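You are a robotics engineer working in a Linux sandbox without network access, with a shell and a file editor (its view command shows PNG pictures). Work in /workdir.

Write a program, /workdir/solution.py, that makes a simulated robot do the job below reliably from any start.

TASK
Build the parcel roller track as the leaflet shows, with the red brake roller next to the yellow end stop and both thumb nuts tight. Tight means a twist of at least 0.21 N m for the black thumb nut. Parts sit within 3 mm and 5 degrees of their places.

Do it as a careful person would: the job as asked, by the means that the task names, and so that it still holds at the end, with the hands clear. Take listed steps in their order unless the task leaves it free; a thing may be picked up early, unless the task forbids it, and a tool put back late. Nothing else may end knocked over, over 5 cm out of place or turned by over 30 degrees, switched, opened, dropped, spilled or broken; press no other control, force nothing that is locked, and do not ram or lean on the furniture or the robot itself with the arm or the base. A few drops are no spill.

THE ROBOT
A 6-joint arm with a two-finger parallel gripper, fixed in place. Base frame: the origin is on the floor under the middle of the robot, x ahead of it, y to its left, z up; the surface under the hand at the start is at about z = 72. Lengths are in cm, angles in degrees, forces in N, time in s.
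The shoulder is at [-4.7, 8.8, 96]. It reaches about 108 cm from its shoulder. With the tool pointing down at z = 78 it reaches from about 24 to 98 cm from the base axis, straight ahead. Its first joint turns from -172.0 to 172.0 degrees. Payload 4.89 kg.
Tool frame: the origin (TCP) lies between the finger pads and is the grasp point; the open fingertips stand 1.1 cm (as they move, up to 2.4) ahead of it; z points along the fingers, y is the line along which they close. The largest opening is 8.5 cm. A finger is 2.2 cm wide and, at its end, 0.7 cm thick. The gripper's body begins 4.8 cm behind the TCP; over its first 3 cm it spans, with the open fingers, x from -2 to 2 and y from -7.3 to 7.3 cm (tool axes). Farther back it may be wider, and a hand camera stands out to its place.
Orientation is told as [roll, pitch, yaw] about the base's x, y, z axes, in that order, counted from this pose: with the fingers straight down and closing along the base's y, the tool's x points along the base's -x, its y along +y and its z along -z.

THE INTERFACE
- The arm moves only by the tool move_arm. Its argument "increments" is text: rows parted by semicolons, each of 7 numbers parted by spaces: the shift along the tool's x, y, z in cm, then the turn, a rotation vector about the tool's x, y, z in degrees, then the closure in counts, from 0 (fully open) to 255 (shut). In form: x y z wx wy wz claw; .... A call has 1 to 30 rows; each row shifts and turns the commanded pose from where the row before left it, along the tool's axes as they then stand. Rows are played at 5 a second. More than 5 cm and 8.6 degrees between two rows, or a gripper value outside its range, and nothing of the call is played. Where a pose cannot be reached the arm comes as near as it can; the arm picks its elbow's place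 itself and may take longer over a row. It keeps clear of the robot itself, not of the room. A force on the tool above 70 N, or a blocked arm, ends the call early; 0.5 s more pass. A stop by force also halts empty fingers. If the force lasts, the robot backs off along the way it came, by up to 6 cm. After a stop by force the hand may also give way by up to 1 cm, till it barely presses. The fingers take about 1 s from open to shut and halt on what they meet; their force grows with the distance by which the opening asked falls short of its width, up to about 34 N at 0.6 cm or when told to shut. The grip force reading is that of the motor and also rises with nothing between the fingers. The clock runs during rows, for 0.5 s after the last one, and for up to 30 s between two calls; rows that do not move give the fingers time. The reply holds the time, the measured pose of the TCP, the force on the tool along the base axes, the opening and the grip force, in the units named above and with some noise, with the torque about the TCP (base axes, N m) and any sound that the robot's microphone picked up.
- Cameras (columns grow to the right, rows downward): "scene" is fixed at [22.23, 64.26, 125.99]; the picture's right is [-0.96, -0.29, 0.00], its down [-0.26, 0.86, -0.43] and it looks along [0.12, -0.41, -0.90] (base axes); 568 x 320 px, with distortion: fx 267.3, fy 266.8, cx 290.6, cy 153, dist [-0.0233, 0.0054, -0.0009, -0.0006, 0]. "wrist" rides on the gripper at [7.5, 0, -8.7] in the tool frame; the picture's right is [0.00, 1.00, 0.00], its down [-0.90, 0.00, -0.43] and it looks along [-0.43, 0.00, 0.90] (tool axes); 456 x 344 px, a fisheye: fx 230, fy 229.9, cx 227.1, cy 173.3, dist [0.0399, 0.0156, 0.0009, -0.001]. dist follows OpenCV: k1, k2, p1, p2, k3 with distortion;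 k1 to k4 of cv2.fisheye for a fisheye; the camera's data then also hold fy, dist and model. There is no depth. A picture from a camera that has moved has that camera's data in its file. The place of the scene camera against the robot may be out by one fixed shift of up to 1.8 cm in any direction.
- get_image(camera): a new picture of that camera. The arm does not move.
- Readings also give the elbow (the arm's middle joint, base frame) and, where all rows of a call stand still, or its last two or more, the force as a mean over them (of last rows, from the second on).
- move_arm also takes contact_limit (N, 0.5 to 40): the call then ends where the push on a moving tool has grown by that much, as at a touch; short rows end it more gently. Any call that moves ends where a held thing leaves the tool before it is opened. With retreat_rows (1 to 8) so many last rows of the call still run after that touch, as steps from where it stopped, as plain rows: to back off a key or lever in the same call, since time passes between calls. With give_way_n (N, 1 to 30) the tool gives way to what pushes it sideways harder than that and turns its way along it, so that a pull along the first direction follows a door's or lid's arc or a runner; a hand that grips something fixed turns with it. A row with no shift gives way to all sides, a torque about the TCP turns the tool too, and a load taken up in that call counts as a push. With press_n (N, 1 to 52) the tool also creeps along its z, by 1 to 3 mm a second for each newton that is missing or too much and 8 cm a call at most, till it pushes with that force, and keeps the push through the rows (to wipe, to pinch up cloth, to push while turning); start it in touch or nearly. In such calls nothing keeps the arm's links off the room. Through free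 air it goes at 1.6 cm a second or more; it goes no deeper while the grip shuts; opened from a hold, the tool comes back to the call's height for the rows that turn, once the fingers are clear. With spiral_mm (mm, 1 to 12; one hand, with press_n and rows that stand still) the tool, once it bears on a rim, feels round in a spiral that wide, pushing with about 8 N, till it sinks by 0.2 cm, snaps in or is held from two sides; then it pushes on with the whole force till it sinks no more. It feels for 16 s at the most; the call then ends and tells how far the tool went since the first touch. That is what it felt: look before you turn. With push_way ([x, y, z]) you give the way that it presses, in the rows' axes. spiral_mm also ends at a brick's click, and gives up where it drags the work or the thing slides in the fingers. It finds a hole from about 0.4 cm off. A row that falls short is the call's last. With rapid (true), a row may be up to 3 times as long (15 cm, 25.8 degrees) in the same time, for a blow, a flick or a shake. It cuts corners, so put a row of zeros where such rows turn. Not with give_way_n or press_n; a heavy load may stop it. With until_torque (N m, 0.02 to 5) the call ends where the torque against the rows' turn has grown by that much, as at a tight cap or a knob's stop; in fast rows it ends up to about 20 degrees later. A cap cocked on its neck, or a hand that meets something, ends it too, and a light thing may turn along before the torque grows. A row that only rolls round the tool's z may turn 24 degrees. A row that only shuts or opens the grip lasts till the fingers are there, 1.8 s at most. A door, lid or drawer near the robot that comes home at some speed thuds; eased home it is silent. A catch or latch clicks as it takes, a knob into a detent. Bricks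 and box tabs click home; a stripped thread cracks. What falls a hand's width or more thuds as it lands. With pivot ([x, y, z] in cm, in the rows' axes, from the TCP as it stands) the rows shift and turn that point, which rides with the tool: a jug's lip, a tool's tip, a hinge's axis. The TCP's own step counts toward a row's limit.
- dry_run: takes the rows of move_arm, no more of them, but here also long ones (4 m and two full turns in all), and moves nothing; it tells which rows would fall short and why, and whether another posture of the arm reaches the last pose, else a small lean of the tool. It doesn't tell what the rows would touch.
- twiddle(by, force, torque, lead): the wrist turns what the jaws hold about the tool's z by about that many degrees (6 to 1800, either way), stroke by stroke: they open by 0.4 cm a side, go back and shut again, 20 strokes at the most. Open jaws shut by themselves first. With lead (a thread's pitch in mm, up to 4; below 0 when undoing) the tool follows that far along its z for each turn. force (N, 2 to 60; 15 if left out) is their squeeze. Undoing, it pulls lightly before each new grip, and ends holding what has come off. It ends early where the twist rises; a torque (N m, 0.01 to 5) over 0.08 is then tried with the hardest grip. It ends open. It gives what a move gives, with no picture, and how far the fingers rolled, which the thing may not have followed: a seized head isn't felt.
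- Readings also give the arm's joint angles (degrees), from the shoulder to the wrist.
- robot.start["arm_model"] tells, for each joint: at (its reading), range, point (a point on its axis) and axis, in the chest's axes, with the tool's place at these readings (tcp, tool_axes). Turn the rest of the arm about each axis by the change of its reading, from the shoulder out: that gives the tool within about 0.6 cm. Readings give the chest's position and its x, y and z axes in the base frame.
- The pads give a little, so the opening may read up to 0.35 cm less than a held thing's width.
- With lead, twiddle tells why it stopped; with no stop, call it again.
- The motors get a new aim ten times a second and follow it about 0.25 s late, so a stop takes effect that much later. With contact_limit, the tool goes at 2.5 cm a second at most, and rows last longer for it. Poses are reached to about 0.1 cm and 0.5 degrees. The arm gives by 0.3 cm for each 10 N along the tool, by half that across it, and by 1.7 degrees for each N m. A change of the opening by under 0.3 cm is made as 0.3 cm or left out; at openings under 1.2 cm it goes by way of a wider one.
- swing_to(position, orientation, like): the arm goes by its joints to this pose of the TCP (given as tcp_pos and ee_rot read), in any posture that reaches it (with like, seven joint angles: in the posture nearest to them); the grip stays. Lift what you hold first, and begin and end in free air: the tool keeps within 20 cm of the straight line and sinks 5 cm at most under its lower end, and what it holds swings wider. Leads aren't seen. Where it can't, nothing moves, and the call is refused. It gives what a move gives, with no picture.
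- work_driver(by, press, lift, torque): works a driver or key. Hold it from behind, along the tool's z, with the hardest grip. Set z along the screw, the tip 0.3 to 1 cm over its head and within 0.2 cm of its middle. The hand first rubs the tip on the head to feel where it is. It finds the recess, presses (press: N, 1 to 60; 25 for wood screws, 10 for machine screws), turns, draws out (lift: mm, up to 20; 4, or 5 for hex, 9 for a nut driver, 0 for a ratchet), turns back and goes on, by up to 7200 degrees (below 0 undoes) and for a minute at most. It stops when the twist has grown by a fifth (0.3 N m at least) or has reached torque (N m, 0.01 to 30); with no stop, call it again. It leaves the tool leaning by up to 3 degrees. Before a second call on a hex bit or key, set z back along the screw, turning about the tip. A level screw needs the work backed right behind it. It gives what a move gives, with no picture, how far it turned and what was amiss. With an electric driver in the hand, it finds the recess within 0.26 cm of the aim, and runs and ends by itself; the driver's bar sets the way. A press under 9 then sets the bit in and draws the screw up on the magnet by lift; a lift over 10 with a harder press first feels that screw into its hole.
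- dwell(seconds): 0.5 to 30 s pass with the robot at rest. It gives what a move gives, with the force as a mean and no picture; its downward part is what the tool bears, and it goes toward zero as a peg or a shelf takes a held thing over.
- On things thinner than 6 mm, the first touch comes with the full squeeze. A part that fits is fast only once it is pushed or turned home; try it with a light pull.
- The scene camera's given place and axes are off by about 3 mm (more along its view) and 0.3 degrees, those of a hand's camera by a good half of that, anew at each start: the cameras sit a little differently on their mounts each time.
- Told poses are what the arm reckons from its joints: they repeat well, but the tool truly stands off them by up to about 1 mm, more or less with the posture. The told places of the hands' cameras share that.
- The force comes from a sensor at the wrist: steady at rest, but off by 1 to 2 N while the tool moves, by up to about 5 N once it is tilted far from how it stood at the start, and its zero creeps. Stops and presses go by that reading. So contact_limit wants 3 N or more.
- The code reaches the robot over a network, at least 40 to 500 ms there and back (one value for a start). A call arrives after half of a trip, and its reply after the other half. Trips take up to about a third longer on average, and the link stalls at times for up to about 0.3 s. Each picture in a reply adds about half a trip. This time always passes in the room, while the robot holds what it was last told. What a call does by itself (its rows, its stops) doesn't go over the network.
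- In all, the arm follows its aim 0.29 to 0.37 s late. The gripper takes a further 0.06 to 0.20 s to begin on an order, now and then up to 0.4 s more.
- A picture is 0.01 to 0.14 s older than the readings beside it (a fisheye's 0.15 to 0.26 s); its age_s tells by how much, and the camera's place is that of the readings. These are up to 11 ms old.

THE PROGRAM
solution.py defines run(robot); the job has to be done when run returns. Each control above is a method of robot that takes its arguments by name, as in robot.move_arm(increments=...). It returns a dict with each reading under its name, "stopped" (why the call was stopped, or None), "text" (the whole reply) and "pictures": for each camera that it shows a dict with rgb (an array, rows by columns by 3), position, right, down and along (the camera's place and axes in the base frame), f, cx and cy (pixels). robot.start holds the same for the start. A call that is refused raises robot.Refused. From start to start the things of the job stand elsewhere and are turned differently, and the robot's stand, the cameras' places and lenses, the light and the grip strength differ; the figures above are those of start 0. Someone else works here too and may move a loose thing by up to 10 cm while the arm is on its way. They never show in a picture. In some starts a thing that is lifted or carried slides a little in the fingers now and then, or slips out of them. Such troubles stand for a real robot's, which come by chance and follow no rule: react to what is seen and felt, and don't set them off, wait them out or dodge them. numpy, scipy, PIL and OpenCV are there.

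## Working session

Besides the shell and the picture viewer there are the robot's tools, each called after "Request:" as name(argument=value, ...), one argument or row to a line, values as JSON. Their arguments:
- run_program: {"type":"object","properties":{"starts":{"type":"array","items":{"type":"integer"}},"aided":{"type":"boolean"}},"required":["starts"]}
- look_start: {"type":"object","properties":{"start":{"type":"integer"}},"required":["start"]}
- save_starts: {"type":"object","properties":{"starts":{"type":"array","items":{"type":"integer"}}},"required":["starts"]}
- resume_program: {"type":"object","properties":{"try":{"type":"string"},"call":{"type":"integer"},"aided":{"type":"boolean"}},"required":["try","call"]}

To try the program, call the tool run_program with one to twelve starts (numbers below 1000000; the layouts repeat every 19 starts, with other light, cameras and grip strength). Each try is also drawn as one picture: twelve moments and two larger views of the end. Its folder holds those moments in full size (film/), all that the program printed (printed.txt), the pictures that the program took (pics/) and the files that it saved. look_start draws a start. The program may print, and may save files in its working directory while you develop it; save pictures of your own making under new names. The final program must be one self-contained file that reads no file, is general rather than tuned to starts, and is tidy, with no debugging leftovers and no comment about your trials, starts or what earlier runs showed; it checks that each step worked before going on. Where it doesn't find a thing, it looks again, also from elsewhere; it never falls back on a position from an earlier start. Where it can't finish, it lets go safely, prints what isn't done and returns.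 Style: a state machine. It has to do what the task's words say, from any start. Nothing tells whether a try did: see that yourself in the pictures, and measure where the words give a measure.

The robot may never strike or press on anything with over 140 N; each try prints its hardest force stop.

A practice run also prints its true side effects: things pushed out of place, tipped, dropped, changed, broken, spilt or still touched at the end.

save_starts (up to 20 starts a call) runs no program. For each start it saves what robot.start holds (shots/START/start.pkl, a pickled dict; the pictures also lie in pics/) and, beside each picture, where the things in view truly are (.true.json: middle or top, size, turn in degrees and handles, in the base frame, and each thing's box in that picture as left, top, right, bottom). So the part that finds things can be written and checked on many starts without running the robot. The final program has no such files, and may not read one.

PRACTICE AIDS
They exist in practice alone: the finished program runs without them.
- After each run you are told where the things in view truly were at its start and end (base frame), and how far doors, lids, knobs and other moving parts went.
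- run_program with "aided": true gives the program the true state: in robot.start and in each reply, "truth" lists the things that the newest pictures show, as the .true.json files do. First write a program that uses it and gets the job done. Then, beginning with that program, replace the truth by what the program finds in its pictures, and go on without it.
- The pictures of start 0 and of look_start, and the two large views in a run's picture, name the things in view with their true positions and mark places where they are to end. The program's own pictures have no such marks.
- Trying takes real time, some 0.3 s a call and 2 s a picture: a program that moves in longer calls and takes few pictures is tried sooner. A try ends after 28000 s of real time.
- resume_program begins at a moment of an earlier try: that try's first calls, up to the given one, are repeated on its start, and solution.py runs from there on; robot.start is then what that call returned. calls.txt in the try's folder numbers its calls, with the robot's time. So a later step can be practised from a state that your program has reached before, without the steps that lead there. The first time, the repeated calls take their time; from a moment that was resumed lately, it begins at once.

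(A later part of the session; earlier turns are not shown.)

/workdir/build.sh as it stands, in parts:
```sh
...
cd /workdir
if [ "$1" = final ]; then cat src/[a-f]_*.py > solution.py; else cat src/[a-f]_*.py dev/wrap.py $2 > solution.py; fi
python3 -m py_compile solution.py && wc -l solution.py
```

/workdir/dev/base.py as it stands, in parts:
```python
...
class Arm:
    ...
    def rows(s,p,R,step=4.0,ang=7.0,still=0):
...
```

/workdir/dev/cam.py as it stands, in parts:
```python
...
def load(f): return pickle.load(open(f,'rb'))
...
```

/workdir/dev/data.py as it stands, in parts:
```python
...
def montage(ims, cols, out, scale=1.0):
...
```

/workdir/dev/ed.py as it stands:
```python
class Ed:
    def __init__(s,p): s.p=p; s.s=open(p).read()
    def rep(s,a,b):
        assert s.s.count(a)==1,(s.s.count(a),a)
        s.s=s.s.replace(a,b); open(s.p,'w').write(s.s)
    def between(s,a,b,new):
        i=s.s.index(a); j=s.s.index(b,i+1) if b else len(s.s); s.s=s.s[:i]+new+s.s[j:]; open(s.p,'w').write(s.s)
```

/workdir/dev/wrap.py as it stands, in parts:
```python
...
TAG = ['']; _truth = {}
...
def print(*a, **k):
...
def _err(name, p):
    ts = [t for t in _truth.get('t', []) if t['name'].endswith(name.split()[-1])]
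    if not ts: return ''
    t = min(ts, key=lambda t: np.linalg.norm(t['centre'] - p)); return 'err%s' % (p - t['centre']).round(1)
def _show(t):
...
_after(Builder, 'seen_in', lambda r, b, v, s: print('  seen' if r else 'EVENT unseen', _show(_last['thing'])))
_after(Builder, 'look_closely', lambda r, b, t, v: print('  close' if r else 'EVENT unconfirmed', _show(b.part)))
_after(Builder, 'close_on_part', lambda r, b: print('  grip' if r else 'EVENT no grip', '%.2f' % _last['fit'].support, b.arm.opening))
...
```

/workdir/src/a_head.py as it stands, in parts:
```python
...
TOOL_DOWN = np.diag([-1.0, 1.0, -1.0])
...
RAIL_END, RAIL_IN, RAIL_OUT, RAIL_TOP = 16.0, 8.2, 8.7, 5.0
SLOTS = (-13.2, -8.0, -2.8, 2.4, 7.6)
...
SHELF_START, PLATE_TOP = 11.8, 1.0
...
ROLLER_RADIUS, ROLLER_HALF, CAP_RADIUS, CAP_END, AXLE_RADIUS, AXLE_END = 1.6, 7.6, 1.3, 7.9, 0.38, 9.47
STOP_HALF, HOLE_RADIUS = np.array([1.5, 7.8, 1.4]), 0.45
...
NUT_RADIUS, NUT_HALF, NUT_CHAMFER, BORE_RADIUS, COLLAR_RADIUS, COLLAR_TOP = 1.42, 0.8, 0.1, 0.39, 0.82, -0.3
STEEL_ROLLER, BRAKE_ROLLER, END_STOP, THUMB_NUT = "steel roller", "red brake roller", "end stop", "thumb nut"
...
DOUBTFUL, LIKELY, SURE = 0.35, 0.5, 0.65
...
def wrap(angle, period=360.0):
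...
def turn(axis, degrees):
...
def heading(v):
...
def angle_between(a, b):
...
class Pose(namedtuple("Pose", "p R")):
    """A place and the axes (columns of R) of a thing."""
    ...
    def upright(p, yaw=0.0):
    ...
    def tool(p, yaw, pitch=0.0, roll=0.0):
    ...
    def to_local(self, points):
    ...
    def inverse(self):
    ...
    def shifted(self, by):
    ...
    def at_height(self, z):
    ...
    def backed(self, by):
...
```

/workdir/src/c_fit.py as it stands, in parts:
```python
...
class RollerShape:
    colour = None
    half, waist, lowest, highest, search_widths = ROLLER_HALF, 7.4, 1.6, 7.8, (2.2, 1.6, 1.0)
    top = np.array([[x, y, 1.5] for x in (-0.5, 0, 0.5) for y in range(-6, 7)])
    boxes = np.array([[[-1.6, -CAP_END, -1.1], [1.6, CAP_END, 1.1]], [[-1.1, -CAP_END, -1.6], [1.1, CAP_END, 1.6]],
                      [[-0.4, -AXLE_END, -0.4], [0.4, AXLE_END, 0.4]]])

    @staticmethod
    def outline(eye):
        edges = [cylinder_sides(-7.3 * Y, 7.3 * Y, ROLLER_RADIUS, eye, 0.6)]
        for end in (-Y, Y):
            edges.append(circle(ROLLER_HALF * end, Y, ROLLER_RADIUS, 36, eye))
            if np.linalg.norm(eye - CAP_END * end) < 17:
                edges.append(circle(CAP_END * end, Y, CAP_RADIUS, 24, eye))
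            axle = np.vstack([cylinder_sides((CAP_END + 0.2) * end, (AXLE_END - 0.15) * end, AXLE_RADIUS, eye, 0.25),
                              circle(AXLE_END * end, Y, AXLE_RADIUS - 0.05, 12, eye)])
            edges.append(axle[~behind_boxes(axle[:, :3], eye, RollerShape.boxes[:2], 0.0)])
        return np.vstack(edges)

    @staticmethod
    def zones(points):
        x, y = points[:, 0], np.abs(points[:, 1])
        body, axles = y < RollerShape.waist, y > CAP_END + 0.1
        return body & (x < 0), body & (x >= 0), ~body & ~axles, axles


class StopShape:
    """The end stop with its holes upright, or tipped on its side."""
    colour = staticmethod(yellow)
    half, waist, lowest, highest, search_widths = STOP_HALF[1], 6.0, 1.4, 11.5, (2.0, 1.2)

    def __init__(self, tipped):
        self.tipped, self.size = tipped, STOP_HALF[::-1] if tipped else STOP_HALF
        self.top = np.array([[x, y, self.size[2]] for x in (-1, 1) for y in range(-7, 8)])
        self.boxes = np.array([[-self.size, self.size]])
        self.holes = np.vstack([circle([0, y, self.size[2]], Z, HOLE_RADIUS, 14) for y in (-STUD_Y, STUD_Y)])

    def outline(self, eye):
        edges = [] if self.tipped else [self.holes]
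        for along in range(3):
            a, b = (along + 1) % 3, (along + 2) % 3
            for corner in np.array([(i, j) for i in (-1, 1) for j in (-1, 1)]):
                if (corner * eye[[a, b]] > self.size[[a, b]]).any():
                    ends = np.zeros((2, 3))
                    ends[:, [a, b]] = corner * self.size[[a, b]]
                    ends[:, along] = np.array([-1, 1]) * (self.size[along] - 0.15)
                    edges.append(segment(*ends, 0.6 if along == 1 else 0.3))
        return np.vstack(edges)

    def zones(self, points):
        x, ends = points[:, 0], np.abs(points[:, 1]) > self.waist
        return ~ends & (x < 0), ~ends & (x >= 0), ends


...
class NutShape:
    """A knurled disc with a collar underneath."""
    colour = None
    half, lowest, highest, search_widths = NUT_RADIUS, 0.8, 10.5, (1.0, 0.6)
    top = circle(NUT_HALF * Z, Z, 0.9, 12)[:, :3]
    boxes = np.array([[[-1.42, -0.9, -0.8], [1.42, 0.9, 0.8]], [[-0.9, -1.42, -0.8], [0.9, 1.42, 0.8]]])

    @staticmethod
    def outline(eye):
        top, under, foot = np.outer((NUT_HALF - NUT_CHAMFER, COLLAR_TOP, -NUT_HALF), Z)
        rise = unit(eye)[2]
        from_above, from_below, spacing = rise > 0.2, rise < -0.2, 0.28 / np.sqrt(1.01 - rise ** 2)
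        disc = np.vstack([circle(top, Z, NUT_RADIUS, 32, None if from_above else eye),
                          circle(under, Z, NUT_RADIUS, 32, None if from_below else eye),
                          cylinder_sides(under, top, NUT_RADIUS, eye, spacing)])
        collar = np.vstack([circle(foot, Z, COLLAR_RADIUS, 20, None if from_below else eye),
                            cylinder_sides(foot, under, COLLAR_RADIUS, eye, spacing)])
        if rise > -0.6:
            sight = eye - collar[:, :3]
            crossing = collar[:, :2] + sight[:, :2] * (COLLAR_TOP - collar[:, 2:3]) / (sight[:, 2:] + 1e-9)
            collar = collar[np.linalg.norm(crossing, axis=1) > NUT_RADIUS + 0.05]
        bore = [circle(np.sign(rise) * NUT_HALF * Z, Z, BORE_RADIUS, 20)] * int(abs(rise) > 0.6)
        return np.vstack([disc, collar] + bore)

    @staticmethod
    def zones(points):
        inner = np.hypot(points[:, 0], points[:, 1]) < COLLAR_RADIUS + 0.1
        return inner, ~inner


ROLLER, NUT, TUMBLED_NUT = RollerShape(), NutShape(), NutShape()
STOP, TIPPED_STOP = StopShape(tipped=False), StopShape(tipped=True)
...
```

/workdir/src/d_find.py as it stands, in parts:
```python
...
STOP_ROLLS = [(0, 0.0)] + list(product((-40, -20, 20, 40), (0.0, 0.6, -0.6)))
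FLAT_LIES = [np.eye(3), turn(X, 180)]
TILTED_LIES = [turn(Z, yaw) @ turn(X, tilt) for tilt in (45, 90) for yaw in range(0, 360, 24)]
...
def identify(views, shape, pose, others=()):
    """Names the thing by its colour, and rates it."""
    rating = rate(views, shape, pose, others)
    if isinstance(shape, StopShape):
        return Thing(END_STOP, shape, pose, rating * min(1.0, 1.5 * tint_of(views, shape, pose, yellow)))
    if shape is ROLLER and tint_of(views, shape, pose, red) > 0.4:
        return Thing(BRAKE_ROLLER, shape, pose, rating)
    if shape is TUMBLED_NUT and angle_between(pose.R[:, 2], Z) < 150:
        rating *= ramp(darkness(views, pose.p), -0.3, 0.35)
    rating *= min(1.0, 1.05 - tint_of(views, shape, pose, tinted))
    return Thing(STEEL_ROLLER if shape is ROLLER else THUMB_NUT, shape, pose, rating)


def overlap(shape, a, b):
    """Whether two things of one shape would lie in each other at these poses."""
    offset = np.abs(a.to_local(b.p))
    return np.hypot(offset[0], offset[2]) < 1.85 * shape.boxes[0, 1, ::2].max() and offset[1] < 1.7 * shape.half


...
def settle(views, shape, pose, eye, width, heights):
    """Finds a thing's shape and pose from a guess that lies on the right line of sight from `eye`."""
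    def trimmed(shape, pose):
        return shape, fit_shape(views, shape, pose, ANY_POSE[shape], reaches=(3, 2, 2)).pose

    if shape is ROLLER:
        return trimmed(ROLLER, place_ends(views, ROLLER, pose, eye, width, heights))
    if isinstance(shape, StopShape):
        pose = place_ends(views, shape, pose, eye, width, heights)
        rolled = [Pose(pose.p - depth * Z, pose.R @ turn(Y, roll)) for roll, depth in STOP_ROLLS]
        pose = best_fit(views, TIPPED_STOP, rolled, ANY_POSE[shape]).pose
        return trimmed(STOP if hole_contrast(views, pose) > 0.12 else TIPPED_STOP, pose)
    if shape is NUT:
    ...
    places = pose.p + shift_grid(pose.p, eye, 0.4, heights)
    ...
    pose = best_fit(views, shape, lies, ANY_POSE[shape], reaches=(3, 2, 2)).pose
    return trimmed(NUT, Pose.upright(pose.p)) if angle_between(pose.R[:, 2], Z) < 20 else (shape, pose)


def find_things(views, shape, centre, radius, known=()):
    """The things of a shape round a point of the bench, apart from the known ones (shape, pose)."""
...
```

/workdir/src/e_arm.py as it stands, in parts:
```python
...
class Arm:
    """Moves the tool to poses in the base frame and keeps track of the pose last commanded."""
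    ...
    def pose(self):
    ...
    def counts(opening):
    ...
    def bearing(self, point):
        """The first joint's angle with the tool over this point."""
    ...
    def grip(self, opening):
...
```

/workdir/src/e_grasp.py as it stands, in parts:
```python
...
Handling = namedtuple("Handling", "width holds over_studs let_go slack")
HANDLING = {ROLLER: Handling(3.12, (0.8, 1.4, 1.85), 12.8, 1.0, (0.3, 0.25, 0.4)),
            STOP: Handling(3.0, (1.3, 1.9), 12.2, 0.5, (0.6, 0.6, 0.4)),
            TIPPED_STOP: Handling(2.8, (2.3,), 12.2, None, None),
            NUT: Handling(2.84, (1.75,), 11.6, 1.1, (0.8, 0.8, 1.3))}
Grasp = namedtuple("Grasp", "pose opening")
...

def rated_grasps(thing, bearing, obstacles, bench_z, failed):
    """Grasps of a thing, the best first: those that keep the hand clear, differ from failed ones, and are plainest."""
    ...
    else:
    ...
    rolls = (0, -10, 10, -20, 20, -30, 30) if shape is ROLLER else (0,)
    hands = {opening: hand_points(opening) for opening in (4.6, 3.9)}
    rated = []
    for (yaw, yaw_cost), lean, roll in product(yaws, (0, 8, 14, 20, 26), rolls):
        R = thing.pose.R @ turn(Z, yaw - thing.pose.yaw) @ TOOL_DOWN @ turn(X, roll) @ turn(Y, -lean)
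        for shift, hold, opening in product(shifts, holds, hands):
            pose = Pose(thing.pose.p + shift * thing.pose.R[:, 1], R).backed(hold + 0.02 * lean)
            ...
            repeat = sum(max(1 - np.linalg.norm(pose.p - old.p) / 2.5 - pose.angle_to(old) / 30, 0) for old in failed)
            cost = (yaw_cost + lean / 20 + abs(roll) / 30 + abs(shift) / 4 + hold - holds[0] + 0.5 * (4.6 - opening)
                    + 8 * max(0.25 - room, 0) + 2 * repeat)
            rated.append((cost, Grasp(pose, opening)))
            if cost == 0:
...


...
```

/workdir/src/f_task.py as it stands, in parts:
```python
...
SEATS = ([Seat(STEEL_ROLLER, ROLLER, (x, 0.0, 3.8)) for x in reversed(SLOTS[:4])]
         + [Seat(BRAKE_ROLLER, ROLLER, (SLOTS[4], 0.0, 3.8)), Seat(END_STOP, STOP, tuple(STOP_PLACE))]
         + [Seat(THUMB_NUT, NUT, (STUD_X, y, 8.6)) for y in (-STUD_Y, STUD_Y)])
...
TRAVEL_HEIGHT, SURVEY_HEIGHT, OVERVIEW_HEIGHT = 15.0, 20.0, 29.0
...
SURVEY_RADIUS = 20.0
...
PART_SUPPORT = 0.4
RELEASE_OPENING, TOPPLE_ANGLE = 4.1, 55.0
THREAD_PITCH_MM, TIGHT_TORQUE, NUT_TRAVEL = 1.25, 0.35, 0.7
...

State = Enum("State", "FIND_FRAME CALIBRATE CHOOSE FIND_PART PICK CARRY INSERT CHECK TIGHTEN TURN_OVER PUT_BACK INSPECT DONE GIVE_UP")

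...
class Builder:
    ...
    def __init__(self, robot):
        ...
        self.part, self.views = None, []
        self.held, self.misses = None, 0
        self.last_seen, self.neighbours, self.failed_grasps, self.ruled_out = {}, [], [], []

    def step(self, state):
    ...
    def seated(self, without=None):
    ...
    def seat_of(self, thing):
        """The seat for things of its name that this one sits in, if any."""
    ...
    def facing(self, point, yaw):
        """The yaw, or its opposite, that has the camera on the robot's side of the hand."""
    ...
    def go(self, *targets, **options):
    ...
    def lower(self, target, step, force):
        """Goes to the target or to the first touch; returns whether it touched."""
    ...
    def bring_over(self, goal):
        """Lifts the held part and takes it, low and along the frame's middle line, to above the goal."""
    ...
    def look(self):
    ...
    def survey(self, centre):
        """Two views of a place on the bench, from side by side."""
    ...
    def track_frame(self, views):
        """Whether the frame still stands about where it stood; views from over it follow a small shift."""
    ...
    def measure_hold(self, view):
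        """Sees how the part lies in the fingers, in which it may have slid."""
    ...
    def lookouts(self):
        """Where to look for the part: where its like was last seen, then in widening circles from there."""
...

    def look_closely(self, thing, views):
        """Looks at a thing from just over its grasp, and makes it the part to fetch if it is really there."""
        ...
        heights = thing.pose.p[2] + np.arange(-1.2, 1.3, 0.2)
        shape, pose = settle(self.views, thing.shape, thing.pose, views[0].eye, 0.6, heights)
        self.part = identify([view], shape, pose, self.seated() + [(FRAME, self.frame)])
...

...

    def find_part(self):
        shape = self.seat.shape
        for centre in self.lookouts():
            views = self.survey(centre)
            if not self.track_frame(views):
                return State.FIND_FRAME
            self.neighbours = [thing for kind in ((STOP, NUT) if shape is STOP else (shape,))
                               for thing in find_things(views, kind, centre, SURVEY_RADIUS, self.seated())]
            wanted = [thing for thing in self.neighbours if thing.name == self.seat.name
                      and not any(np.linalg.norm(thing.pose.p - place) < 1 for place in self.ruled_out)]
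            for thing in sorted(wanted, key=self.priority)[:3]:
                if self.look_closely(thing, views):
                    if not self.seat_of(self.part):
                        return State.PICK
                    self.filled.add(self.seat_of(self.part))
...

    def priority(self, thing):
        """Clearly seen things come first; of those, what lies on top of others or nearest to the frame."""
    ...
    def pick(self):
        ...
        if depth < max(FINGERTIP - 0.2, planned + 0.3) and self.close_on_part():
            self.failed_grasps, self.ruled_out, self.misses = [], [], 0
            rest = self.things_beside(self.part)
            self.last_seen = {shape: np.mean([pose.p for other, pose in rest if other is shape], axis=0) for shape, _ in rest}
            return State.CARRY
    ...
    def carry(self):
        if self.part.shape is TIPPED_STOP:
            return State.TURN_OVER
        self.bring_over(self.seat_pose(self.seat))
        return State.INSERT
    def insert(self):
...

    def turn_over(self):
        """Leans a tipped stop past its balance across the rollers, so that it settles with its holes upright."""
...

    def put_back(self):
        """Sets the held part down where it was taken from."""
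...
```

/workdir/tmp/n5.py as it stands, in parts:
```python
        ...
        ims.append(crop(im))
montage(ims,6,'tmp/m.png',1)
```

```bash
cd /workdir && python3 - <<'E'
import sys; sys.path.insert(0,'dev')
from ed import Ed
e=Ed('src/c_fit.py')
e.rep("half, waist, lowest, highest, search_widths = ROLLER_HALF, 7.4, 1.6, 7.8, (2.2, 1.6, 1.0)","half, waist, girth, lowest, highest, search_widths = ROLLER_HALF, 7.4, 2.95, 1.6, 7.8, (2.2, 1.6, 1.0)")
e.rep("half, waist, lowest, highest, search_widths = STOP_HALF[1], 6.0, 1.4, 11.5, (2.0, 1.2)","half, waist, girth, lowest, highest, search_widths = STOP_HALF[1], 6.0, 2.75, 1.4, 11.5, (2.0, 1.2)")
e.rep("half, lowest, highest, search_widths = NUT_RADIUS, 0.8, 10.5, (1.0, 0.6)","half, girth, lowest, highest, search_widths = NUT_RADIUS, 1.9, 0.8, 10.5, (1.0, 0.6)")
e=Ed('src/d_find.py')
e.rep("< 1.85 * shape.boxes[0, 1, ::2].max() and","< shape.girth and")
e=Ed('src/e_grasp.py')
e.rep('''            NUT: Handling(2.84, (1.75,), 11.6, 1.1, (0.8, 0.8, 1.3))}''','''            NUT: Handling(2.84, (1.75,), 11.6, 1.1, (0.8, 0.8, 1.3)),
            TUMBLED_NUT: Handling(2.84, (1.55,), 11.6, None, None)}''')
e.between("def rated_grasps","    hands = {",'''def hand_turns(thing, bearing):
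    """The ways to turn the hand for a thing, as (cost, lean, axes); a lean lowers the camera's side."""
    lie, yaws = thing.pose.R, [(0.0, bearing + wrap(thing.pose.yaw + 90 - bearing, 180))]
    round_yaws = [(abs(by) / 120, bearing + 10 + by) for by in (0, -25, 25, -50, 50, -75, 75)]
    leans = [(lean / 20, lean) for lean in (0, 8, 14, 20, 26)]
    if thing.shape is NUT:
        yaws = round_yaws
    elif thing.shape is TUMBLED_NUT and angle_between(lie[:, 2], Z) < UPSIDE_DOWN:
        lie, yaws = np.eye(3), [(abs(by) / 20, heading(-lie[:, 2]) + by) for by in (0, -8, 8, -16, 16)]
    elif thing.shape is TUMBLED_NUT:
        lie, yaws, leans = np.eye(3), round_yaws, [(0.0, 24), (0.4, 18)]
    rolls = (0, -10, 10, -20, 20, -30, 30) if thing.shape is ROLLER else (0,)
    for (yaw_cost, yaw), (lean_cost, lean), roll in product(yaws, leans, rolls):
        R = lie @ turn(Z, yaw - heading(lie[:, 0])) @ TOOL_DOWN @ turn(X, roll) @ turn(Y, -lean)
        yield yaw_cost + lean_cost + abs(roll) / 30, lean, R


def rated_grasps(thing, bearing, obstacles, bench_z, failed):
    """Grasps of a thing, the best first: those that keep the hand clear, differ from failed ones, and are plainest."""
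    holds = HANDLING[thing.shape].holds
    shifts = (0,) if thing.name == THUMB_NUT else (0, -1.3, 1.3, -2.6, 2.6, -4, 4)
''')
e.rep('''    for (yaw, yaw_cost), lean, roll in product(yaws, (0, 8, 14, 20, 26), rolls):
        R = thing.pose.R @ turn(Z, yaw - thing.pose.yaw) @ TOOL_DOWN @ turn(X, roll) @ turn(Y, -lean)
''','''    for turn_cost, lean, R in hand_turns(thing, bearing):
''')
e.rep('''            cost = (yaw_cost + lean / 20 + abs(roll) / 30 + abs(shift) / 4 + hold - holds[0] + 0.5 * (4.6 - opening)
                    + 8 * max(0.25 - room, 0) + 2 * repeat)
''','''            cost = (turn_cost + abs(shift) / 4 + hold - holds[0] + 0.5 * (4.6 - opening)
                    + 8 * max(0.25 - room, 0) + 2 * repeat)
''')
e=Ed('src/d_find.py')
e.rep("angle_between(pose.R[:, 2], Z) < 150:","angle_between(pose.R[:, 2], Z) < UPSIDE_DOWN:")
e.rep("angle_between(pose.R[:, 2], Z) < 20 else","angle_between(pose.R[:, 2], Z) < UPRIGHT else")
e.rep("FLAT_LIES = [","UPRIGHT, UPSIDE_DOWN = 20.0, 155.0\nFLAT_LIES = [")
e=Ed('src/f_task.py')
e.rep("RELEASE_OPENING, TOPPLE_ANGLE = 4.1, 55.0","RELEASE_OPENING, TOPPLE_ANGLE = 4.1, 58.0")
e.rep('''        self.held, self.misses = None, 0
''','''        self.held, self.misses = None, 0
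        self.nut_shape, self.first_places = NUT, {}
''')
e.rep("def look_closely(self, thing, views):","def look_closely(self, thing, sought, views):")
e.rep("settle(self.views, thing.shape, thing.pose","settle(self.views, sought, thing.pose")
e.between("    def find_part(self):","                    if not self.seat_of(self.part):",'''    def find_part(self):
        shape = self.seat.shape
        if shape is not ROLLER and self.tries[self.seat] > 1:
            self.nut_shape = TUMBLED_NUT
        sought = self.nut_shape if shape is NUT else shape
        for centre in self.lookouts():
            views = self.survey(centre)
            if not self.track_frame(views):
                return State.FIND_FRAME
            self.neighbours = [thing for kind in ((STOP, NUT) if shape is STOP else (sought,))
                               for thing in find_things(views, kind, centre, SURVEY_RADIUS, self.seated())]
            for thing in sorted(filter(self.worth_a_look, self.neighbours), key=self.priority)[:3]:
                if self.look_closely(thing, sought, views):
''')
e.rep('''    def priority(self, thing):''','''    def worth_a_look(self, thing):
        """Whether this may be the part wanted, at a place where such a part can lie."""
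        x, y, z = self.frame.to_local(thing.pose.p)
        by_frame = abs(x) < RAIL_END + thing.shape.half and abs(y) < RAIL_OUT + thing.shape.half
        among_rollers = thing.name == THUMB_NUT and by_frame and x < SHELF_START
        needed = SURE if among_rollers or (z > thing.shape.lowest + 4.6 and not by_frame) else DOUBTFUL + 0.07
        return (thing.name == self.seat.name and thing.rating > needed
                and not any(np.linalg.norm(thing.pose.p - place) < 1 for place in self.ruled_out))

    def priority(self, thing):''')
e.rep('''            self.failed_grasps, self.ruled_out, self.misses = [], [], 0
''','''            self.failed_grasps, self.ruled_out, self.misses = [], [], 0
            self.first_places.setdefault(self.seat.shape, self.part.pose)
''')
e.rep('''        if self.part.shape is TIPPED_STOP:
            return State.TURN_OVER
''','''        if self.part.shape is not self.seat.shape:
            return State.TOPPLE_STOP if self.seat.shape is STOP else State.TOPPLE_NUT
''')
e.rep("TIGHTEN TURN_OVER PUT_BACK","TIGHTEN TOPPLE_STOP TOPPLE_NUT PUT_BACK")
e.between("    def turn_over(self):","    def put_back",'''    def topple_stop(self):
        """Leans a tipped stop past its balance across the rollers, so that it settles with its holes upright."""
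        height = SEATS[0].place[2] + ROLLER_RADIUS + STOP_HALF[0]
        rest = self.frame @ Pose.upright([(SLOTS[1] + SLOTS[2]) / 2, 0, height], 90)
        self.bring_over(rest)
        self.measure_hold(self.look())
        part, towards_robot = self.arm.aim @ self.held, -np.sign(self.frame.to_local(np.zeros(3))[1])
        leaning = Pose(part.p, turn(self.frame.R[:, 0], towards_robot * TOPPLE_ANGLE) @ part.R)
        self.go(leaning @ self.held.inverse(), step=1)
        return self.set_down_leaning(rest.p[2])

    def topple_nut(self):
        """Sets a nut down where the stop lay, turned towards collar down as far as the hand can lean."""
        place = self.first_places.get(STOP, self.part.pose).p * [1, 1, 0] + (self.bench_z + TRAVEL_HEIGHT - 2) * Z
        lean = min(angle_between(self.held.R[:, 2], -Z), TOPPLE_ANGLE)
        for by in (0, -10, 10, -20, 20, -30, 30, -45, 45):
            yaw = self.facing(place, self.frame.yaw + 90) + 180 + by
            way = [Pose.tool(place, yaw, pitch) @ Pose.upright(-self.held.p) for pitch in (0, lean / 2, lean)]
            if abs(wrap(yaw - self.arm.bearing(place))) < 162 and all(map(self.arm.reaches, way + [way[-1].shifted(-12 * Z)])):
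                self.go(self.arm.aim.shifted(2.5 * Z), step=1, rest=0, contact_limit=20)
                self.go(self.arm.aim.at_height(way[0].p[2]), *way, step=2.5)
                return self.set_down_leaning(self.bench_z + NUT_HALF)
        return State.PUT_BACK

    def set_down_leaning(self, height):
        self.lower(self.arm.aim.shifted((height - (self.arm.aim @ self.held).p[2]) * Z), step=0.4, force=5)
        self.go(self.arm.aim.shifted(0.15 * Z))
        self.held, self.last_seen[self.seat.shape] = None, self.arm.pose.p
        self.arm.grip(RELEASE_OPENING - 0.5)
        self.go(self.arm.aim.backed(6), step=0.8)
        return State.CHOOSE

''')
e=Ed('dev/wrap.py')
e.rep("lambda r, b, t, v: print('  close'","lambda r, b, t, s, v: print('  close'")
e.rep("return 'err%s' % (p - t['centre']).round(1)","return 'err%s tilt%d' % ((p - t['centre']).round(1), t['tilt'])")
E
cat > dev/nuts.py <<'E'

# ---- nut drop experiments (development only)
MAX_TRIES = 40
del SEATS[:5]
_DROPS = {END_STOP: 0, THUMB_NUT: 5}
_play = Arm.play; _rng = {}
def _dropping(arm, rows, **options):
    b = _truth.get('b')
    if b and TAG[0].startswith('CARRY') and b.held and not options and len(rows) > 5 and _DROPS[b.seat.name] > 0:
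        rng = _rng.setdefault('r', np.random.default_rng(int(abs(b.frame.p[0] * 1e4))))
        _DROPS[b.seat.name] -= 1
        k = int(rng.integers(0, min(len(rows) - 3, 6)))
        wide = arm.counts(arm.opening + 0.7)
        text = "; ".join(" ".join(f"{v:.4f}" for v in row) + f" {arm.claw if i < k else wide}" for i, row in enumerate(rows[:k + 4]))
        arm.reading = arm.robot.move_arm(increments=text); arm.claw = wide
        arm.reading = dict(arm.reading, stopped='forced: left the tool')
        return 'forced: left the tool'
    return _play(arm, rows, **options)
Arm.play = _dropping
E
./build.sh dev dev/nuts.py
```

```text
1648 solution.py
```

Request:
run_program(
  starts=[113,114,115,116],
  aided=true,
)

```text
start 113: the program ran to its end; ended at 1099 s after 295 calls; force stops 0; side effects: none; picture: runs/017_start113/film.png
truly, at the start (base frame, cm): roller track frame middle [38.9, 55.6, 76.8], turned -8.0 degrees; steel track roller middle [-5.3, 56.7, 74.8], turned 2.0 degrees; steel track roller middle [5.9, 57.1, 74.8], turned 2.0 degrees; steel track roller middle [11.5, 57.3, 74.8], turned 2.0 degrees; steel track roller middle [17.1, 57.5, 74.8], turned 2.0 degrees; red brake roller middle [0.3, 56.9, 74.8], turned 2.0 degrees; yellow end stop middle [62.1, 61.7, 73.8], turned -1.0 degrees; black thumb nut middle [69.1, 57.6, 73.2], turned -91.0 degrees; black thumb nut middle [69.1, 65.6, 73.2], turned -91.0 degrees
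truly, at the end (base frame, cm): roller track frame middle [38.9, 55.6, 76.8], turned -8.0 degrees; steel track roller middle [-5.3, 56.7, 74.8], turned 2.0 degrees; steel track roller middle [5.9, 57.1, 74.8], turned 2.0 degrees; steel track roller middle [11.5, 57.3, 74.8], turned 2.0 degrees; steel track roller middle [17.1, 57.5, 74.8], turned 2.0 degrees; red brake roller middle [0.3, 56.9, 74.8], turned 2.0 degrees; yellow end stop middle [52.7, 53.6, 78.4], turned -8.0 degrees; black thumb nut middle [51.9, 48.7, 80.6], turned 158.0 degrees; black thumb nut middle [53.3, 58.6, 80.6], turned -56.0 degrees; roller track leaflet middle [41.6, 86.6, 85.3], turned -3.0 degrees; roller cradle middle [5.9, 57.1, 73.8], turned 2.0 degrees; end stop tray middle [65.9, 61.1, 72.4], turned 0.0 degrees
Done: the track is built and both thumb nuts are tight.

start 114: the program ran to its end; ended at 816 s after 252 calls; force stops 0; side effects: none; picture: runs/017_start114/film.png
truly, at the start (base frame, cm): roller track frame middle [43.8, 52.8, 76.8], turned -2.0 degrees; steel track roller middle [-2.5, 49.7, 74.8], turned 0.0 degrees; steel track roller middle [8.7, 49.8, 74.8], turned 0.0 degrees; steel track roller middle [14.3, 49.8, 74.8], turned 0.0 degrees; steel track roller middle [19.9, 49.8, 74.8], turned 0.0 degrees; red brake roller middle [3.1, 49.7, 74.8], turned 0.0 degrees; yellow end stop middle [66.7, 50.4, 73.8], turned -1.0 degrees; black thumb nut middle [73.6, 46.3, 73.2], turned -91.0 degrees; black thumb nut middle [73.8, 54.3, 73.2], turned -91.0 degrees; end stop tray middle [70.2, 50.4, 72.4], turned -1.0 degrees
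truly, at the end (base frame, cm): roller track frame middle [43.8, 52.8, 76.8], turned -2.0 degrees; steel track roller middle [-2.5, 49.7, 74.8], turned 0.0 degrees; steel track roller middle [8.7, 49.8, 74.8], turned 0.0 degrees; steel track roller middle [14.3, 49.8, 74.8], turned 0.0 degrees; steel track roller middle [19.9, 49.8, 74.8], turned 0.0 degrees; red brake roller middle [3.1, 49.7, 74.8], turned 0.0 degrees; yellow end stop middle [57.7, 52.2, 78.4], turned -2.0 degrees; black thumb nut middle [57.5, 47.2, 80.6], turned -130.0 degrees; black thumb nut middle [57.9, 57.2, 80.6], turned 25.0 degrees; roller track leaflet middle [55.6, 82.0, 85.3], turned -12.0 degrees; roller cradle middle [8.7, 49.8, 73.8], turned 0.0 degrees; end stop tray middle [70.8, 49.4, 72.4], turned -1.0 degrees
Done: the track is built and both thumb nuts are tight.

start 115: the program ran to its end; ended at 1614 s after 559 calls; force stops 0; side effects: none; picture: runs/017_start115/film.png
truly, at the start (base frame, cm): roller track frame middle [60.2, 25.6, 76.8], turned -52.0 degrees; steel track roller middle [32.7, 63.0, 74.8], turned -49.0 degrees; steel track roller middle [40.0, 54.5, 74.8], turned -49.0 degrees; steel track roller middle [43.7, 50.3, 74.8], turned -49.0 degrees; steel track roller middle [47.3, 46.1, 74.8], turned -49.0 degrees; red brake roller middle [36.3, 58.8, 74.8], turned -49.0 degrees; yellow end stop middle [80.8, 13.1, 73.8], turned -44.0 degrees; black thumb nut middle [83.0, 5.3, 73.2], turned -134.0 degrees; black thumb nut middle [88.6, 11.0, 73.2], turned -134.0 degrees; end stop tray middle [83.3, 10.6, 72.4], turned -44.0 degrees
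truly, at the end (base frame, cm): roller track frame middle [60.2, 25.6, 76.8], turned -52.0 degrees; steel track roller middle [32.7, 63.0, 74.8], turned -49.0 degrees; steel track roller middle [40.0, 54.5, 74.8], turned -49.0 degrees; steel track roller middle [43.7, 50.3, 74.8], turned -49.0 degrees; steel track roller middle [47.3, 46.1, 74.8], turned -49.0 degrees; red brake roller middle [36.3, 58.8, 74.8], turned -49.0 degrees; yellow end stop middle [68.7, 14.6, 78.4], turned -52.0 degrees; black thumb nut middle [71.6, 16.9, 73.9], turned 72.0 degrees; roller cradle middle [40.0, 54.5, 73.8], turned -49.0 degrees
Not done: 2 x thumb nut to fit

start 116: the program ran to its end; ended at 1953 s after 570 calls; force stops 0; side effects: none; picture: runs/017_start116/film.png
truly, at the start (base frame, cm): roller track frame middle [45.8, 68.4, 76.8], turned 1.0 degrees; steel track roller middle [0.5, 64.2, 74.8], turned 10.0 degrees; steel track roller middle [11.5, 66.2, 74.8], turned 10.0 degrees; steel track roller middle [17.0, 67.2, 74.8], turned 10.0 degrees; steel track roller middle [22.5, 68.3, 74.8], turned 10.0 degrees; red brake roller middle [6.0, 65.2, 74.8], turned 10.0 degrees; yellow end stop middle [68.0, 65.0, 73.8], turned 0.0 degrees; black thumb nut middle [75.0, 61.0, 73.2], turned -90.0 degrees; black thumb nut middle [75.0, 69.0, 73.2], turned -90.0 degrees
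truly, at the end (base frame, cm): roller track frame middle [45.8, 68.4, 76.8], turned 1.0 degrees; steel track roller middle [0.5, 64.2, 74.8], turned 10.0 degrees; steel track roller middle [11.5, 66.2, 74.8], turned 10.0 degrees; steel track roller middle [17.0, 67.2, 74.8], turned 10.0 degrees; steel track roller middle [22.5, 68.3, 74.8], turned 10.0 degrees; red brake roller middle [6.0, 65.2, 74.8], turned 10.0 degrees; yellow end stop middle [59.8, 68.6, 78.4], turned 1.0 degrees; black thumb nut middle [59.8, 63.6, 80.6], turned -46.0 degrees; black thumb nut middle [62.4, 67.9, 73.3], turned -114.0 degrees; end stop tray middle [71.6, 65.0, 72.4], turned 0.0 degrees; red tape gun middle [88.6, 65.3, 74.9], turned 92.0 degrees; roller track leaflet middle [46.3, 93.8, 85.3], turned -2.0 degrees; new waybill label middle [101.5, 59.5, 79.5], turned 0.0 degrees; label feeder middle [101.5, 62.1, 75.7], turned 0.0 degrees
Not done: 1 x thumb nut to fit
```

```bash
cd /workdir && cat > dev/nutlog.sh <<'E'
#!/bin/sh
for r in "$@"; do echo "== $r"; sed -n '/STATE FIND_PART thumb/,$p' $r/log.txt | grep -E '^  close|^EVENT|^Not|^Done|^  seen' | sed 's/^EVENT //; s/thumb nut//; s/thumb //; s/forced: left the tool/DROP/; s/  */ /g; s/ y-\?[0-9]* / /' | cut -c1-95 | uniq | head -${N:-45}; done
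E
chmod +x dev/nutlog.sh; dev/nutlog.sh runs/017*
```

```text
== runs/017_start113
 close 0.81 [29.61 6.19 1.3 ] t1 err[-0.1 -0. 0.1] tilt0
CARRY>CHOOSE DROP
 close 0.56 [20.2 15.25 1.23] t177 err[-0. -0.1 0. ] tilt180
CARRY>TOPPLE_NUT 
TOPPLE_NUT>CHOOSE 
 close 0.47 [21.88 9.35 1.81] t91 err[0. 0.1 0. ] tilt90
CARRY>TOPPLE_NUT 
TOPPLE_NUT>CHOOSE 
 close 0.78 [22.09 8.22 1.19] t1 err[-0. 0. -0.] tilt0
CARRY>CHOOSE DROP
 close 0.76 [26.25 4.62 1.29] t1 err[-0. -0. 0.1] tilt0
CARRY>CHOOSE DROP
unconfirmed 0.08 [16.24 -6.98 3. ] t93 err[ -8.8 -14.5 1.8] tilt180
FIND_PART>CHOOSE 
 close 0.66 [23. 8.48 1.34] t178 err[ 0. -0.2 0.1] tilt180
CARRY>TOPPLE_NUT 
TOPPLE_NUT>CHOOSE 
 close 0.62 [22.1 9.31 1.92] t89 err[ 0. -0. 0.] tilt90
CARRY>TOPPLE_NUT 
TOPPLE_NUT>CHOOSE 
 close 0.73 [22.07 8.26 1.13] t1 err[ 0.1 0.1 -0.1] tilt0
CARRY>CHOOSE DROP
 close 0.80 [21.98 8.15 1.31] t0 err[-0. -0. 0.1] tilt0
CARRY>CHOOSE DROP
 close 0.78 [20.31 5.08 1.19] t1 err[ 0.1 -0.1 -0. ] tilt0
 seen 0.82 [13.9 -5. 9.42] t0 err[ 0. -0. 0.1] tilt0
 seen 0.76 [13.91 -5.01 9.43] t0 err[ 0. -0. 0.1] tilt0
 seen 0.51 [13.91 -5.04 8.73] t0 err[ 0. -0.1 0.1] tilt0
 close 0.78 [28.89 13.64 1.24] t0 err[-0. 0. 0.] tilt0
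 seen 0.81 [13.92 4.99 9.42] t0 err[ 0. -0. 0.1] tilt0
 seen 0.82 [13.92 4.99 9.48] t0 err[ 0. -0. 0.2] tilt0
 seen 0.68 [13.9 4.98 8.74] t0 err[ 0. -0.1 0.1] tilt0
 seen 0.60 [13.91 4.99 8.68] t0 err[ 0. -0.1 0.1] tilt0
 seen 0.58 [13.91 5. 8.71] t0 err[ 0. -0. 0.1] tilt0
 seen end s 0.94 [1.395e+01 1.000e-02 6.390e+00] t0 err[-0. 0. -0.] tilt0
 seen 0.62 [13.89 -4.98 8.74] t0 err[ 0. -0. 0.1] tilt0
 seen 0.55 [13.89 5. 8.69] t0 err[ 0. -0. 0.1] tilt0
Done: the track is built and both s are tight.
== runs/017_start114
 close 0.76 [29.86 2.73 1.21] t1 err[-0. 0. 0.] tilt0
CARRY>CHOOSE DROP
unconfirmed 0.04 [27.72 0.61 1.31] t1 err[-0. -5.7 0.1] tilt0
FIND_PART>CHOOSE 
 close 0.78 [27.56 6.33 1.21] t1 err[0. 0. 0.] tilt0
CARRY>CHOOSE DROP
 close 0.81 [20.85 0.47 1.22] t1 err[-0. 0. 0.] tilt0
CARRY>CHOOSE DROP
 close 0.82 [21.16 0.27 1.25] t1 err[-0. 0. 0.] tilt0
CARRY>CHOOSE DROP
 close 0.78 [31.12 -6.94 1.25] t1 err[0. 0. 0.] tilt0
CARRY>CHOOSE DROP
unconfirmed 0.12 [18.95 18.35 1.7 ] t1 err[-13.9 25.8 0.3] tilt169
FIND_PART>CHOOSE 
 close 0.57 [33.89 -6.87 1.41] t169 err[ 0. -0. 0.] tilt169
CARRY>TOPPLE_NUT 
TOPPLE_NUT>CHOOSE 
 close 0.62 [22.54 -1.79 1.82] t89 err[-0. 0. 0.] tilt90
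CARRY>TOPPLE_NUT 
TOPPLE_NUT>CHOOSE 
 close 0.91 [23.13 -2.53 1.27] t1 err[ 0. -0. 0.1] tilt0
 seen 0.76 [13.87 -5.01 9.29] t0 err[ 0. 0.1 -0. ] tilt0
 seen 0.79 [13.85 -5.02 9.28] t0 err[-0. 0.1 -0. ] tilt0
 seen 0.57 [13.87 -5.03 8.59] t0 err[ 0. 0.1 -0. ] tilt0
 close 0.84 [ 31.91 -10.66 1.35] t3 err[-0.1 0. 0.1] tilt0
 seen 0.80 [13.88 4.98 9.24] t0 err[ 0. 0.1 -0.1] tilt0
 seen 0.82 [13.88 4.98 9.28] t0 err[ 0. 0.1 -0. ] tilt0
 seen 0.60 [13.88 4.97 8.52] t0 err[ 0. 0.1 -0.1] tilt0
 seen end s 0.94 [13.93 -0.02 6.38] t0 err[ 0.1 0.1 -0. ] tilt0
 seen 0.47 [13.88 -5.04 8.62] t0 err[0. 0. 0.] tilt0
 seen 0.55 [13.92 4.94 8.61] t0 err[0. 0. 0.] tilt0
Done: the track is built and both s are tight.
== runs/017_start115
 close 0.64 [30. 5.69 1.24] t2 err[ 0.1 0. -0. ] tilt0
CARRY>CHOOSE DROP
 close 0.57 [27.11 4.82 1.17] t178 err[ 0.1 -0. -0.1] tilt180
CARRY>TOPPLE_NUT 
TOPPLE_NUT>CHOOSE 
 close 0.66 [22.18 8.59 1.91] t89 err[ 0.1 -0. -0. ] tilt90
CARRY>TOPPLE_NUT 
TOPPLE_NUT>CHOOSE 
 close 0.70 [22.52 7.83 1.31] t1 err[ 0.1 -0. 0.1] tilt0
CARRY>CHOOSE DROP
 close 0.49 [18.67 -3.73 0.84] t1 err[ 0.1 -0.1 -0. ] tilt0
PICK>CHOOSE 
unconfirmed 0.10 [18.64 -3.78 1.01] t1 err[ 0. -0.1 0.2] tilt0
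FIND_PART>CHOOSE 
 close 0.77 [28.43 13.94 1.38] t1 err[-0.1 -0.1 0.1] tilt0
CARRY>CHOOSE DROP
unconfirmed 0.28 [15.92 6.61 2.26] t92 err[6.6 8.4 1.4] tilt0
FIND_PART>CHOOSE 
 close 0.48 [18.68 -3.74 0.79] t1 err[ 0.1 -0.1 -0.1] tilt0
PICK>CHOOSE 
unconfirmed 0.13 [18.65 -3.77 0.96] t1 err[ 0. -0.1 0.1] tilt0
FIND_PART>CHOOSE 
 close 0.53 [28.42 0.89 1.94] t88 err[-0. 0. -0.] tilt90
CARRY>TOPPLE_NUT 
TOPPLE_NUT>CHOOSE 
 close 0.44 [18.67 -3.74 0.79] t1 err[ 0.1 -0.1 -0.1] tilt0
PICK>CHOOSE 
unconfirmed 0.10 [18.64 -3.75 0.97] t1 err[ 0. -0.1 0.1] tilt0
FIND_PART>CHOOSE 
 close 0.78 [22.23 7.67 1.39] t0 err[-0. -0.1 0.1] tilt0
CARRY>CHOOSE DROP
 close 0.47 [18.63 -3.74 0.86] t0 err[ 0. -0. 0.] tilt0
PICK>CHOOSE 
unconfirmed 0.11 [18.63 -3.77 0.93] t1 err[ 0. -0.1 0.1] tilt0
FIND_PART>CHOOSE 
unconfirmed 0.00 [-32.97 -4.95 4.52] t90 err[-35.5 31.7 2.6] tilt0
FIND_PART>CHOOSE 
unconfirmed 0.07 [18.67 -3.78 1.04] t1 err[ 0. -0.1 0.2] tilt0
FIND_PART>CHOOSE 
unconfirmed 0.01 [ 46.78 -10.76 -0.42] t92 err[ 11.7 -26.6 -1.3] tilt0
FIND_PART>CHOOSE 
unconfirmed 0.01 [ 46.78 -10.76 -0.42] t92 err[ 11.7 -26.6 -1.3] tilt0
FIND_PART>CHOOSE 
unconfirmed 0.01 [ 46.78 -10.76 -0.42] t92 err[ 11.7 -26.6 -1.3] tilt0
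FIND_PART>CHOOSE 
== runs/017_start116
 close 0.77 [29.18 0.13 1.24] t1 err[ 0. -0.1 0. ] tilt0
CARRY>CHOOSE DROP
 close 0.81 [28.22 -0.15 1.26] t1 err[-0.1 -0. 0. ] tilt0
CARRY>CHOOSE DROP
 close 0.72 [29.11 -7.81 1.21] t2 err[ 0.1 0. -0. ] tilt0
CARRY>CHOOSE DROP
 close 0.83 [28.44 -7.47 1.26] t1 err[-0. -0.1 0. ] tilt0
CARRY>CHOOSE DROP
unconfirmed 0.33 [19.85 14.33 -0.81] t171 err[ 3.1 15.1 -2.1] tilt156
FIND_PART>CHOOSE 
 close 0.69 [24.83 -6.85 1.22] t1 err[ 0.1 0. -0. ] tilt0
CARRY>CHOOSE DROP
unconfirmed 0.08 [ 10.41 -23.63 4.99] t1 err[-18.5 -13. 3.8] tilt0
 close 0.83 [ 29.17 -10.88 1.21] t1 err[ 0.1 0. -0. ] tilt0
 seen 0.78 [13.89 -5.01 9.32] t0 err[-0. -0. -0.] tilt0
 seen 0.83 [13.88 -5.02 9.38] t0 err[-0. -0. 0.1] tilt0
 seen 0.62 [13.87 -5.02 8.61] t0 err[-0. -0. -0.] tilt0
FIND_PART>CHOOSE 
unconfirmed 0.83 [ 29.17 -10.88 1.21] t1 err[ 12.8 -10. -0.1] tilt156
FIND_PART>CHOOSE 
unconfirmed 0.83 [ 29.17 -10.88 1.21] t1 err[ 12.8 -10. -0.1] tilt156
unconfirmed 0.28 [ 32.55 -12.59 0.21] t87 err[ 16.2 -11.6 -1.1] tilt156
 close 0.49 [16.47 -0.75 1.04] t174 err[-0.1 -0. -0.3] tilt156
PICK>CHOOSE 
unconfirmed 0.12 [ 17.07 -12.03 -0.2 ] t89 err[ 0.7 -11.3 -1.5] tilt156
unconfirmed 0.22 [ -2.9 -31.54 5.39] t171 err[-16.4 -26.8 -3.2] tilt0
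unconfirmed 0.33 [-29.94 -7.86 4.38] t93 err[-43.8 -3.5 -4.3] tilt0
FIND_PART>CHOOSE 
unconfirmed 0.33 [-29.94 -7.86 4.38] t93 err[-43.8 -3.5 -4.3] tilt0
FIND_PART>CHOOSE 
unconfirmed 0.33 [-29.94 -7.86 4.38] t93 err[-43.8 -3.5 -4.3] tilt0
FIND_PART>CHOOSE 
unconfirmed 0.33 [-29.94 -7.86 4.38] t93 err[-43.8 -3.5 -4.3] tilt0
 close 0.35 [ 32.53 -12.69 0.2 ] t87 err[ 16.2 -11.7 -1.1] tilt156
PICK>CHOOSE 
FIND_PART>CHOOSE 
unconfirmed 0.35 [ 32.53 -12.69 0.2 ] t87 err[ 16.2 -11.7 -1.1] tilt157
FIND_PART>CHOOSE 
unconfirmed 0.02 [19.51 5.02 0.88] t173 err[ 2.9 5.8 -0.4] tilt157
FIND_PART>CHOOSE 
CHOOSE>GIVE_UP 
Not done: 1 x to fit
```

```bash
cd /workdir && grep -n -B14 'EVENT PICK>CHOOSE' runs/017_start115/log.txt | cut -c1-200 | sed -n '1,15p;33,47p'; grep -n -B12 'EVENT PICK>CHOOSE' runs/017_start116/log.txt | cut -c1-200 | head -13; cat > dev/show.py <<'E'
import sys; sys.path.insert(0,'dev'); from data import *
ims=[]
for a in sys.argv[1:]:
    r,n=a.split(':'); r=glob.glob('runs/*'+r)[-1]
    for k in n.split(','):
        f=[f for f in sorted(glob.glob(r+'/v*.pkl')) if int(f[-7:-4])>=int(k)][0]
        im=pickle.load(open(f,'rb'))['rgb'].copy(); cv2.putText(im,f[-7:-4],(5,15),0,.5,(255,255,0)); ims.append(im)
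montage(ims,min(3,len(ims)),'tmp/m.png',1.0)
E
```

```text
209-      thumb 0.62 [18.67 -3.75  0.88] y52 t0 err[ 0.1 -0.1  0. ] tilt0
210-  grasp (array([-0.  ,  0.  ,  1.75]), array([  0.,   0., -44.]), 4.6)
211-   [117] move t=241.6 [68.65, 8.48, 87.03] [0.1, 0.0, -44.7] F[0.3, 0.3, 0.3] T[-0.05, 0.04, 0.0] w4.61  
212-   [118] move t=245.9 [68.59, 8.39, 79.7] [0.0, 0.0, -44.5] F[0.32, 0.12, 0.38] T[-0.04, 0.06, 0.01] w4.61 {'contact_limit': 12} 
213-   [119] pic FIND_PART thumb nut
214-  close thumb 0.49 [18.67 -3.73  0.84] y52 t1 err[ 0.1 -0.1 -0. ] tilt0
215-STATE PICK thumb nut (13.9, -5.0, 8.6)
216-  grasp (array([-0.  ,  0.  ,  1.75]), array([  1.,   0., -44.]), 4.6)
217-   [120] move t=248.2 [68.56, 8.38, 78.62] [0.0, 0.0, -44.5] F[0.01, 0.56, 1.01] T[-0.06, -0.01, 0.0] w4.61 {'contact_limit': 12} 
218-   [121] move t=250.7 [68.71, 8.53, 75.04] [0.6, 0.2, -44.5] F[0.0, 0.5, 1.2] T[-0.08, 0.07, 0.0] w4.61 {'contact_limit': 6} ["stopped in row 7: the force on the tool changed by as much as was ask
219-   [122] move t=252.0 [68.73, 8.55, 75.16] [0.5, 0.2, -44.5] F[0.31, 0.28, 0.15] T[-0.03, 0.01, -0.01] w4.61  
220-   [123] move t=252.9 [68.73, 8.55, 75.16] [0.5, 0.2, -44.5] F[0.29, 0.26, 0.11] T[-0.01, 0.04, -0.01] w4.61  
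221-   [124] move t=253.8 [68.73, 8.55, 75.16] [0.5, 0.2, -44.5] F[0.29, 0.24, 0.1] T[-0.05, 0.03, -0.01] w4.61  
222-   [125] move t=255.5 [68.72, 8.55, 79.16] [0.5, 0.2, -44.5] F[0.52, -0.25, 0.1] T[0.1, 0.05, -0.02] w4.61  
223:EVENT PICK>CHOOSE thumb nut 
378-      thumb 0.78 [22.25  7.77  1.24] y52 t1 err[ 0.1 -0.1 -0. ] tilt0
379-  grasp (array([ 0.  , -0.  ,  1.75]), array([ -0.,  -0., -44.]), 4.6)
380-   [204] move t=465.2 [68.6, 8.51, 86.98] [0.1, -0.3, -44.4] F[0.1, 0.9, 0.4] T[-0.11, 0.01, 0.0] w4.64  
381-   [205] move t=469.6 [68.57, 8.52, 79.43] [0.1, -0.3, -44.3] F[-0.1, 0.63, 0.38] T[-0.1, -0.02, 0.01] w4.64 {'contact_limit': 12} 
382-   [206] pic FIND_PART thumb nut
383-  close thumb 0.44 [18.67 -3.74  0.79] y52 t1 err[ 0.1 -0.1 -0.1] tilt0
384-STATE PICK thumb nut (13.9, -5.0, 8.6)
385-  grasp (array([ 0.  , -0.  ,  1.75]), array([ -0.,  -1., -44.]), 4.6)
386-   [207] move t=471.8 [68.58, 8.51, 78.58] [-0.1, -0.8, -44.3] F[0.37, 0.44, 0.38] T[-0.03, 0.06, 0.0] w4.64 {'contact_limit': 12} 
387-   [208] move t=474.2 [68.56, 8.5, 75.05] [-0.1, -0.8, -44.3] F[0.1, -0.1, 1.2] T[0.03, 0.04, 0.0] w4.64 {'contact_limit': 6} ["stopped in row 7: the force on the tool changed by as much as was as
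388-   [209] move t=475.5 [68.55, 8.51, 75.17] [-0.1, -0.8, -44.3] F[0.27, 0.23, 0.04] T[0.01, 0.05, -0.01] w4.64  
389-   [210] move t=476.4 [68.54, 8.51, 75.17] [-0.1, -0.8, -44.3] F[0.28, 0.2, -0.04] T[0.04, 0.04, 0.0] w4.64  
390-   [211] move t=477.3 [68.55, 8.51, 75.17] [-0.1, -0.8, -44.3] F[0.29, 0.21, -0.01] T[-0.02, 0.03, -0.01] w4.64  
391-   [212] move t=478.8 [68.5, 8.52, 79.22] [-0.1, -0.8, -44.3] F[-0.27, 0.14, 0.09] T[0.03, -0.01, -0.02] w4.64  
392:EVENT PICK>CHOOSE thumb nut 
478-      thumb 0.40 [ 32.48 -13.01   0.21] y59 t86 err[ 16.1 -12.   -1.1] tilt156
479-  grasp (array([0.  , 0.  , 1.55]), array([  0.,   0., 178.]), 4.6)
480-   [237] move t=776.0 [62.44, 67.61, 87.03] [0.2, -0.3, 177.9] F[-0.6, 0.2, -0.8] T[-0.02, -0.07, 0.01] w4.65  
481-   [238] move t=780.4 [62.55, 67.58, 79.97] [0.2, -0.2, 177.8] F[-0.69, 0.12, -0.66] T[-0.03, -0.09, 0.0] w4.65 {'contact_limit': 12} 
482-   [239] pic FIND_PART thumb nut
483-  close thumb 0.49 [16.47 -0.75  1.04] y-1 t174 err[-0.1 -0.  -0.3] tilt156
484-STATE PICK thumb nut (13.9, 5.0, 8.6)
485-  grasp (array([ 0.  , -0.  ,  2.03]), array([  0., -24.,  52.]), 4.6)
486-   [240] move t=783.0 [62.53, 67.58, 86.99] [0.0, -0.1, 177.8] F[-0.9, 0.1, -1.1] T[0.0, -0.1, -0.01] w4.65  
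487-   [241] move t=787.7 [60.78, 65.9, 87.02] [0.3, -24.1, 51.2] F[-1.3, 1.0, -1.4] T[-0.06, -0.18, -0.07] w4.65  
488-   [242] move t=791.4 [60.78, 65.95, 82.14] [0.5, -24.0, 51.2] F[-1.1, 0.4, -0.5] T[-0.03, -0.15, -0.03] w4.65 {'contact_limit': 12} ["stopped in row 7: the force on the tool changed by as much as
489-   [243] move t=793.6 [60.75, 65.92, 84.03] [0.3, -24.1, 51.3] F[-0.98, 0.67, -1.8] T[-0.02, -0.16, -0.06] w4.65 {'contact_limit': 20} 
490:EVENT PICK>CHOOSE thumb nut 
```

```bash
cd /workdir && grep -n -B5 'EVENT unconfirmed thumb 0.1[03]' runs/017_start115/log.txt | cut -c1-140 | grep -E 'pic|grasp|unconf' | head -8; python3 dev/show.py 115:119,132,208 116:239,234,235
```

```text
236-  grasp (array([-0.  , -0.  ,  1.91]), array([ -1.,  -8., -44.]), 4.6)
239-   [133] pic FIND_PART thumb nut
240:EVENT unconfirmed thumb 0.10 [18.64 -3.78  1.01] y52 t1 err[ 0.  -0.1  0.2] tilt0
326-  grasp (array([ 0.  , -0.  ,  1.91]), array([ -1.,  -7., -44.]), 4.6)
329-   [178] pic FIND_PART thumb nut
330:EVENT unconfirmed thumb 0.13 [18.65 -3.77  0.96] y52 t1 err[ 0.  -0.1  0.1] tilt0
404-  grasp (array([ 0.  , -0.  ,  1.91]), array([ -0.,  -8., -44.]), 4.6)
407-   [220] pic FIND_PART thumb nut
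```

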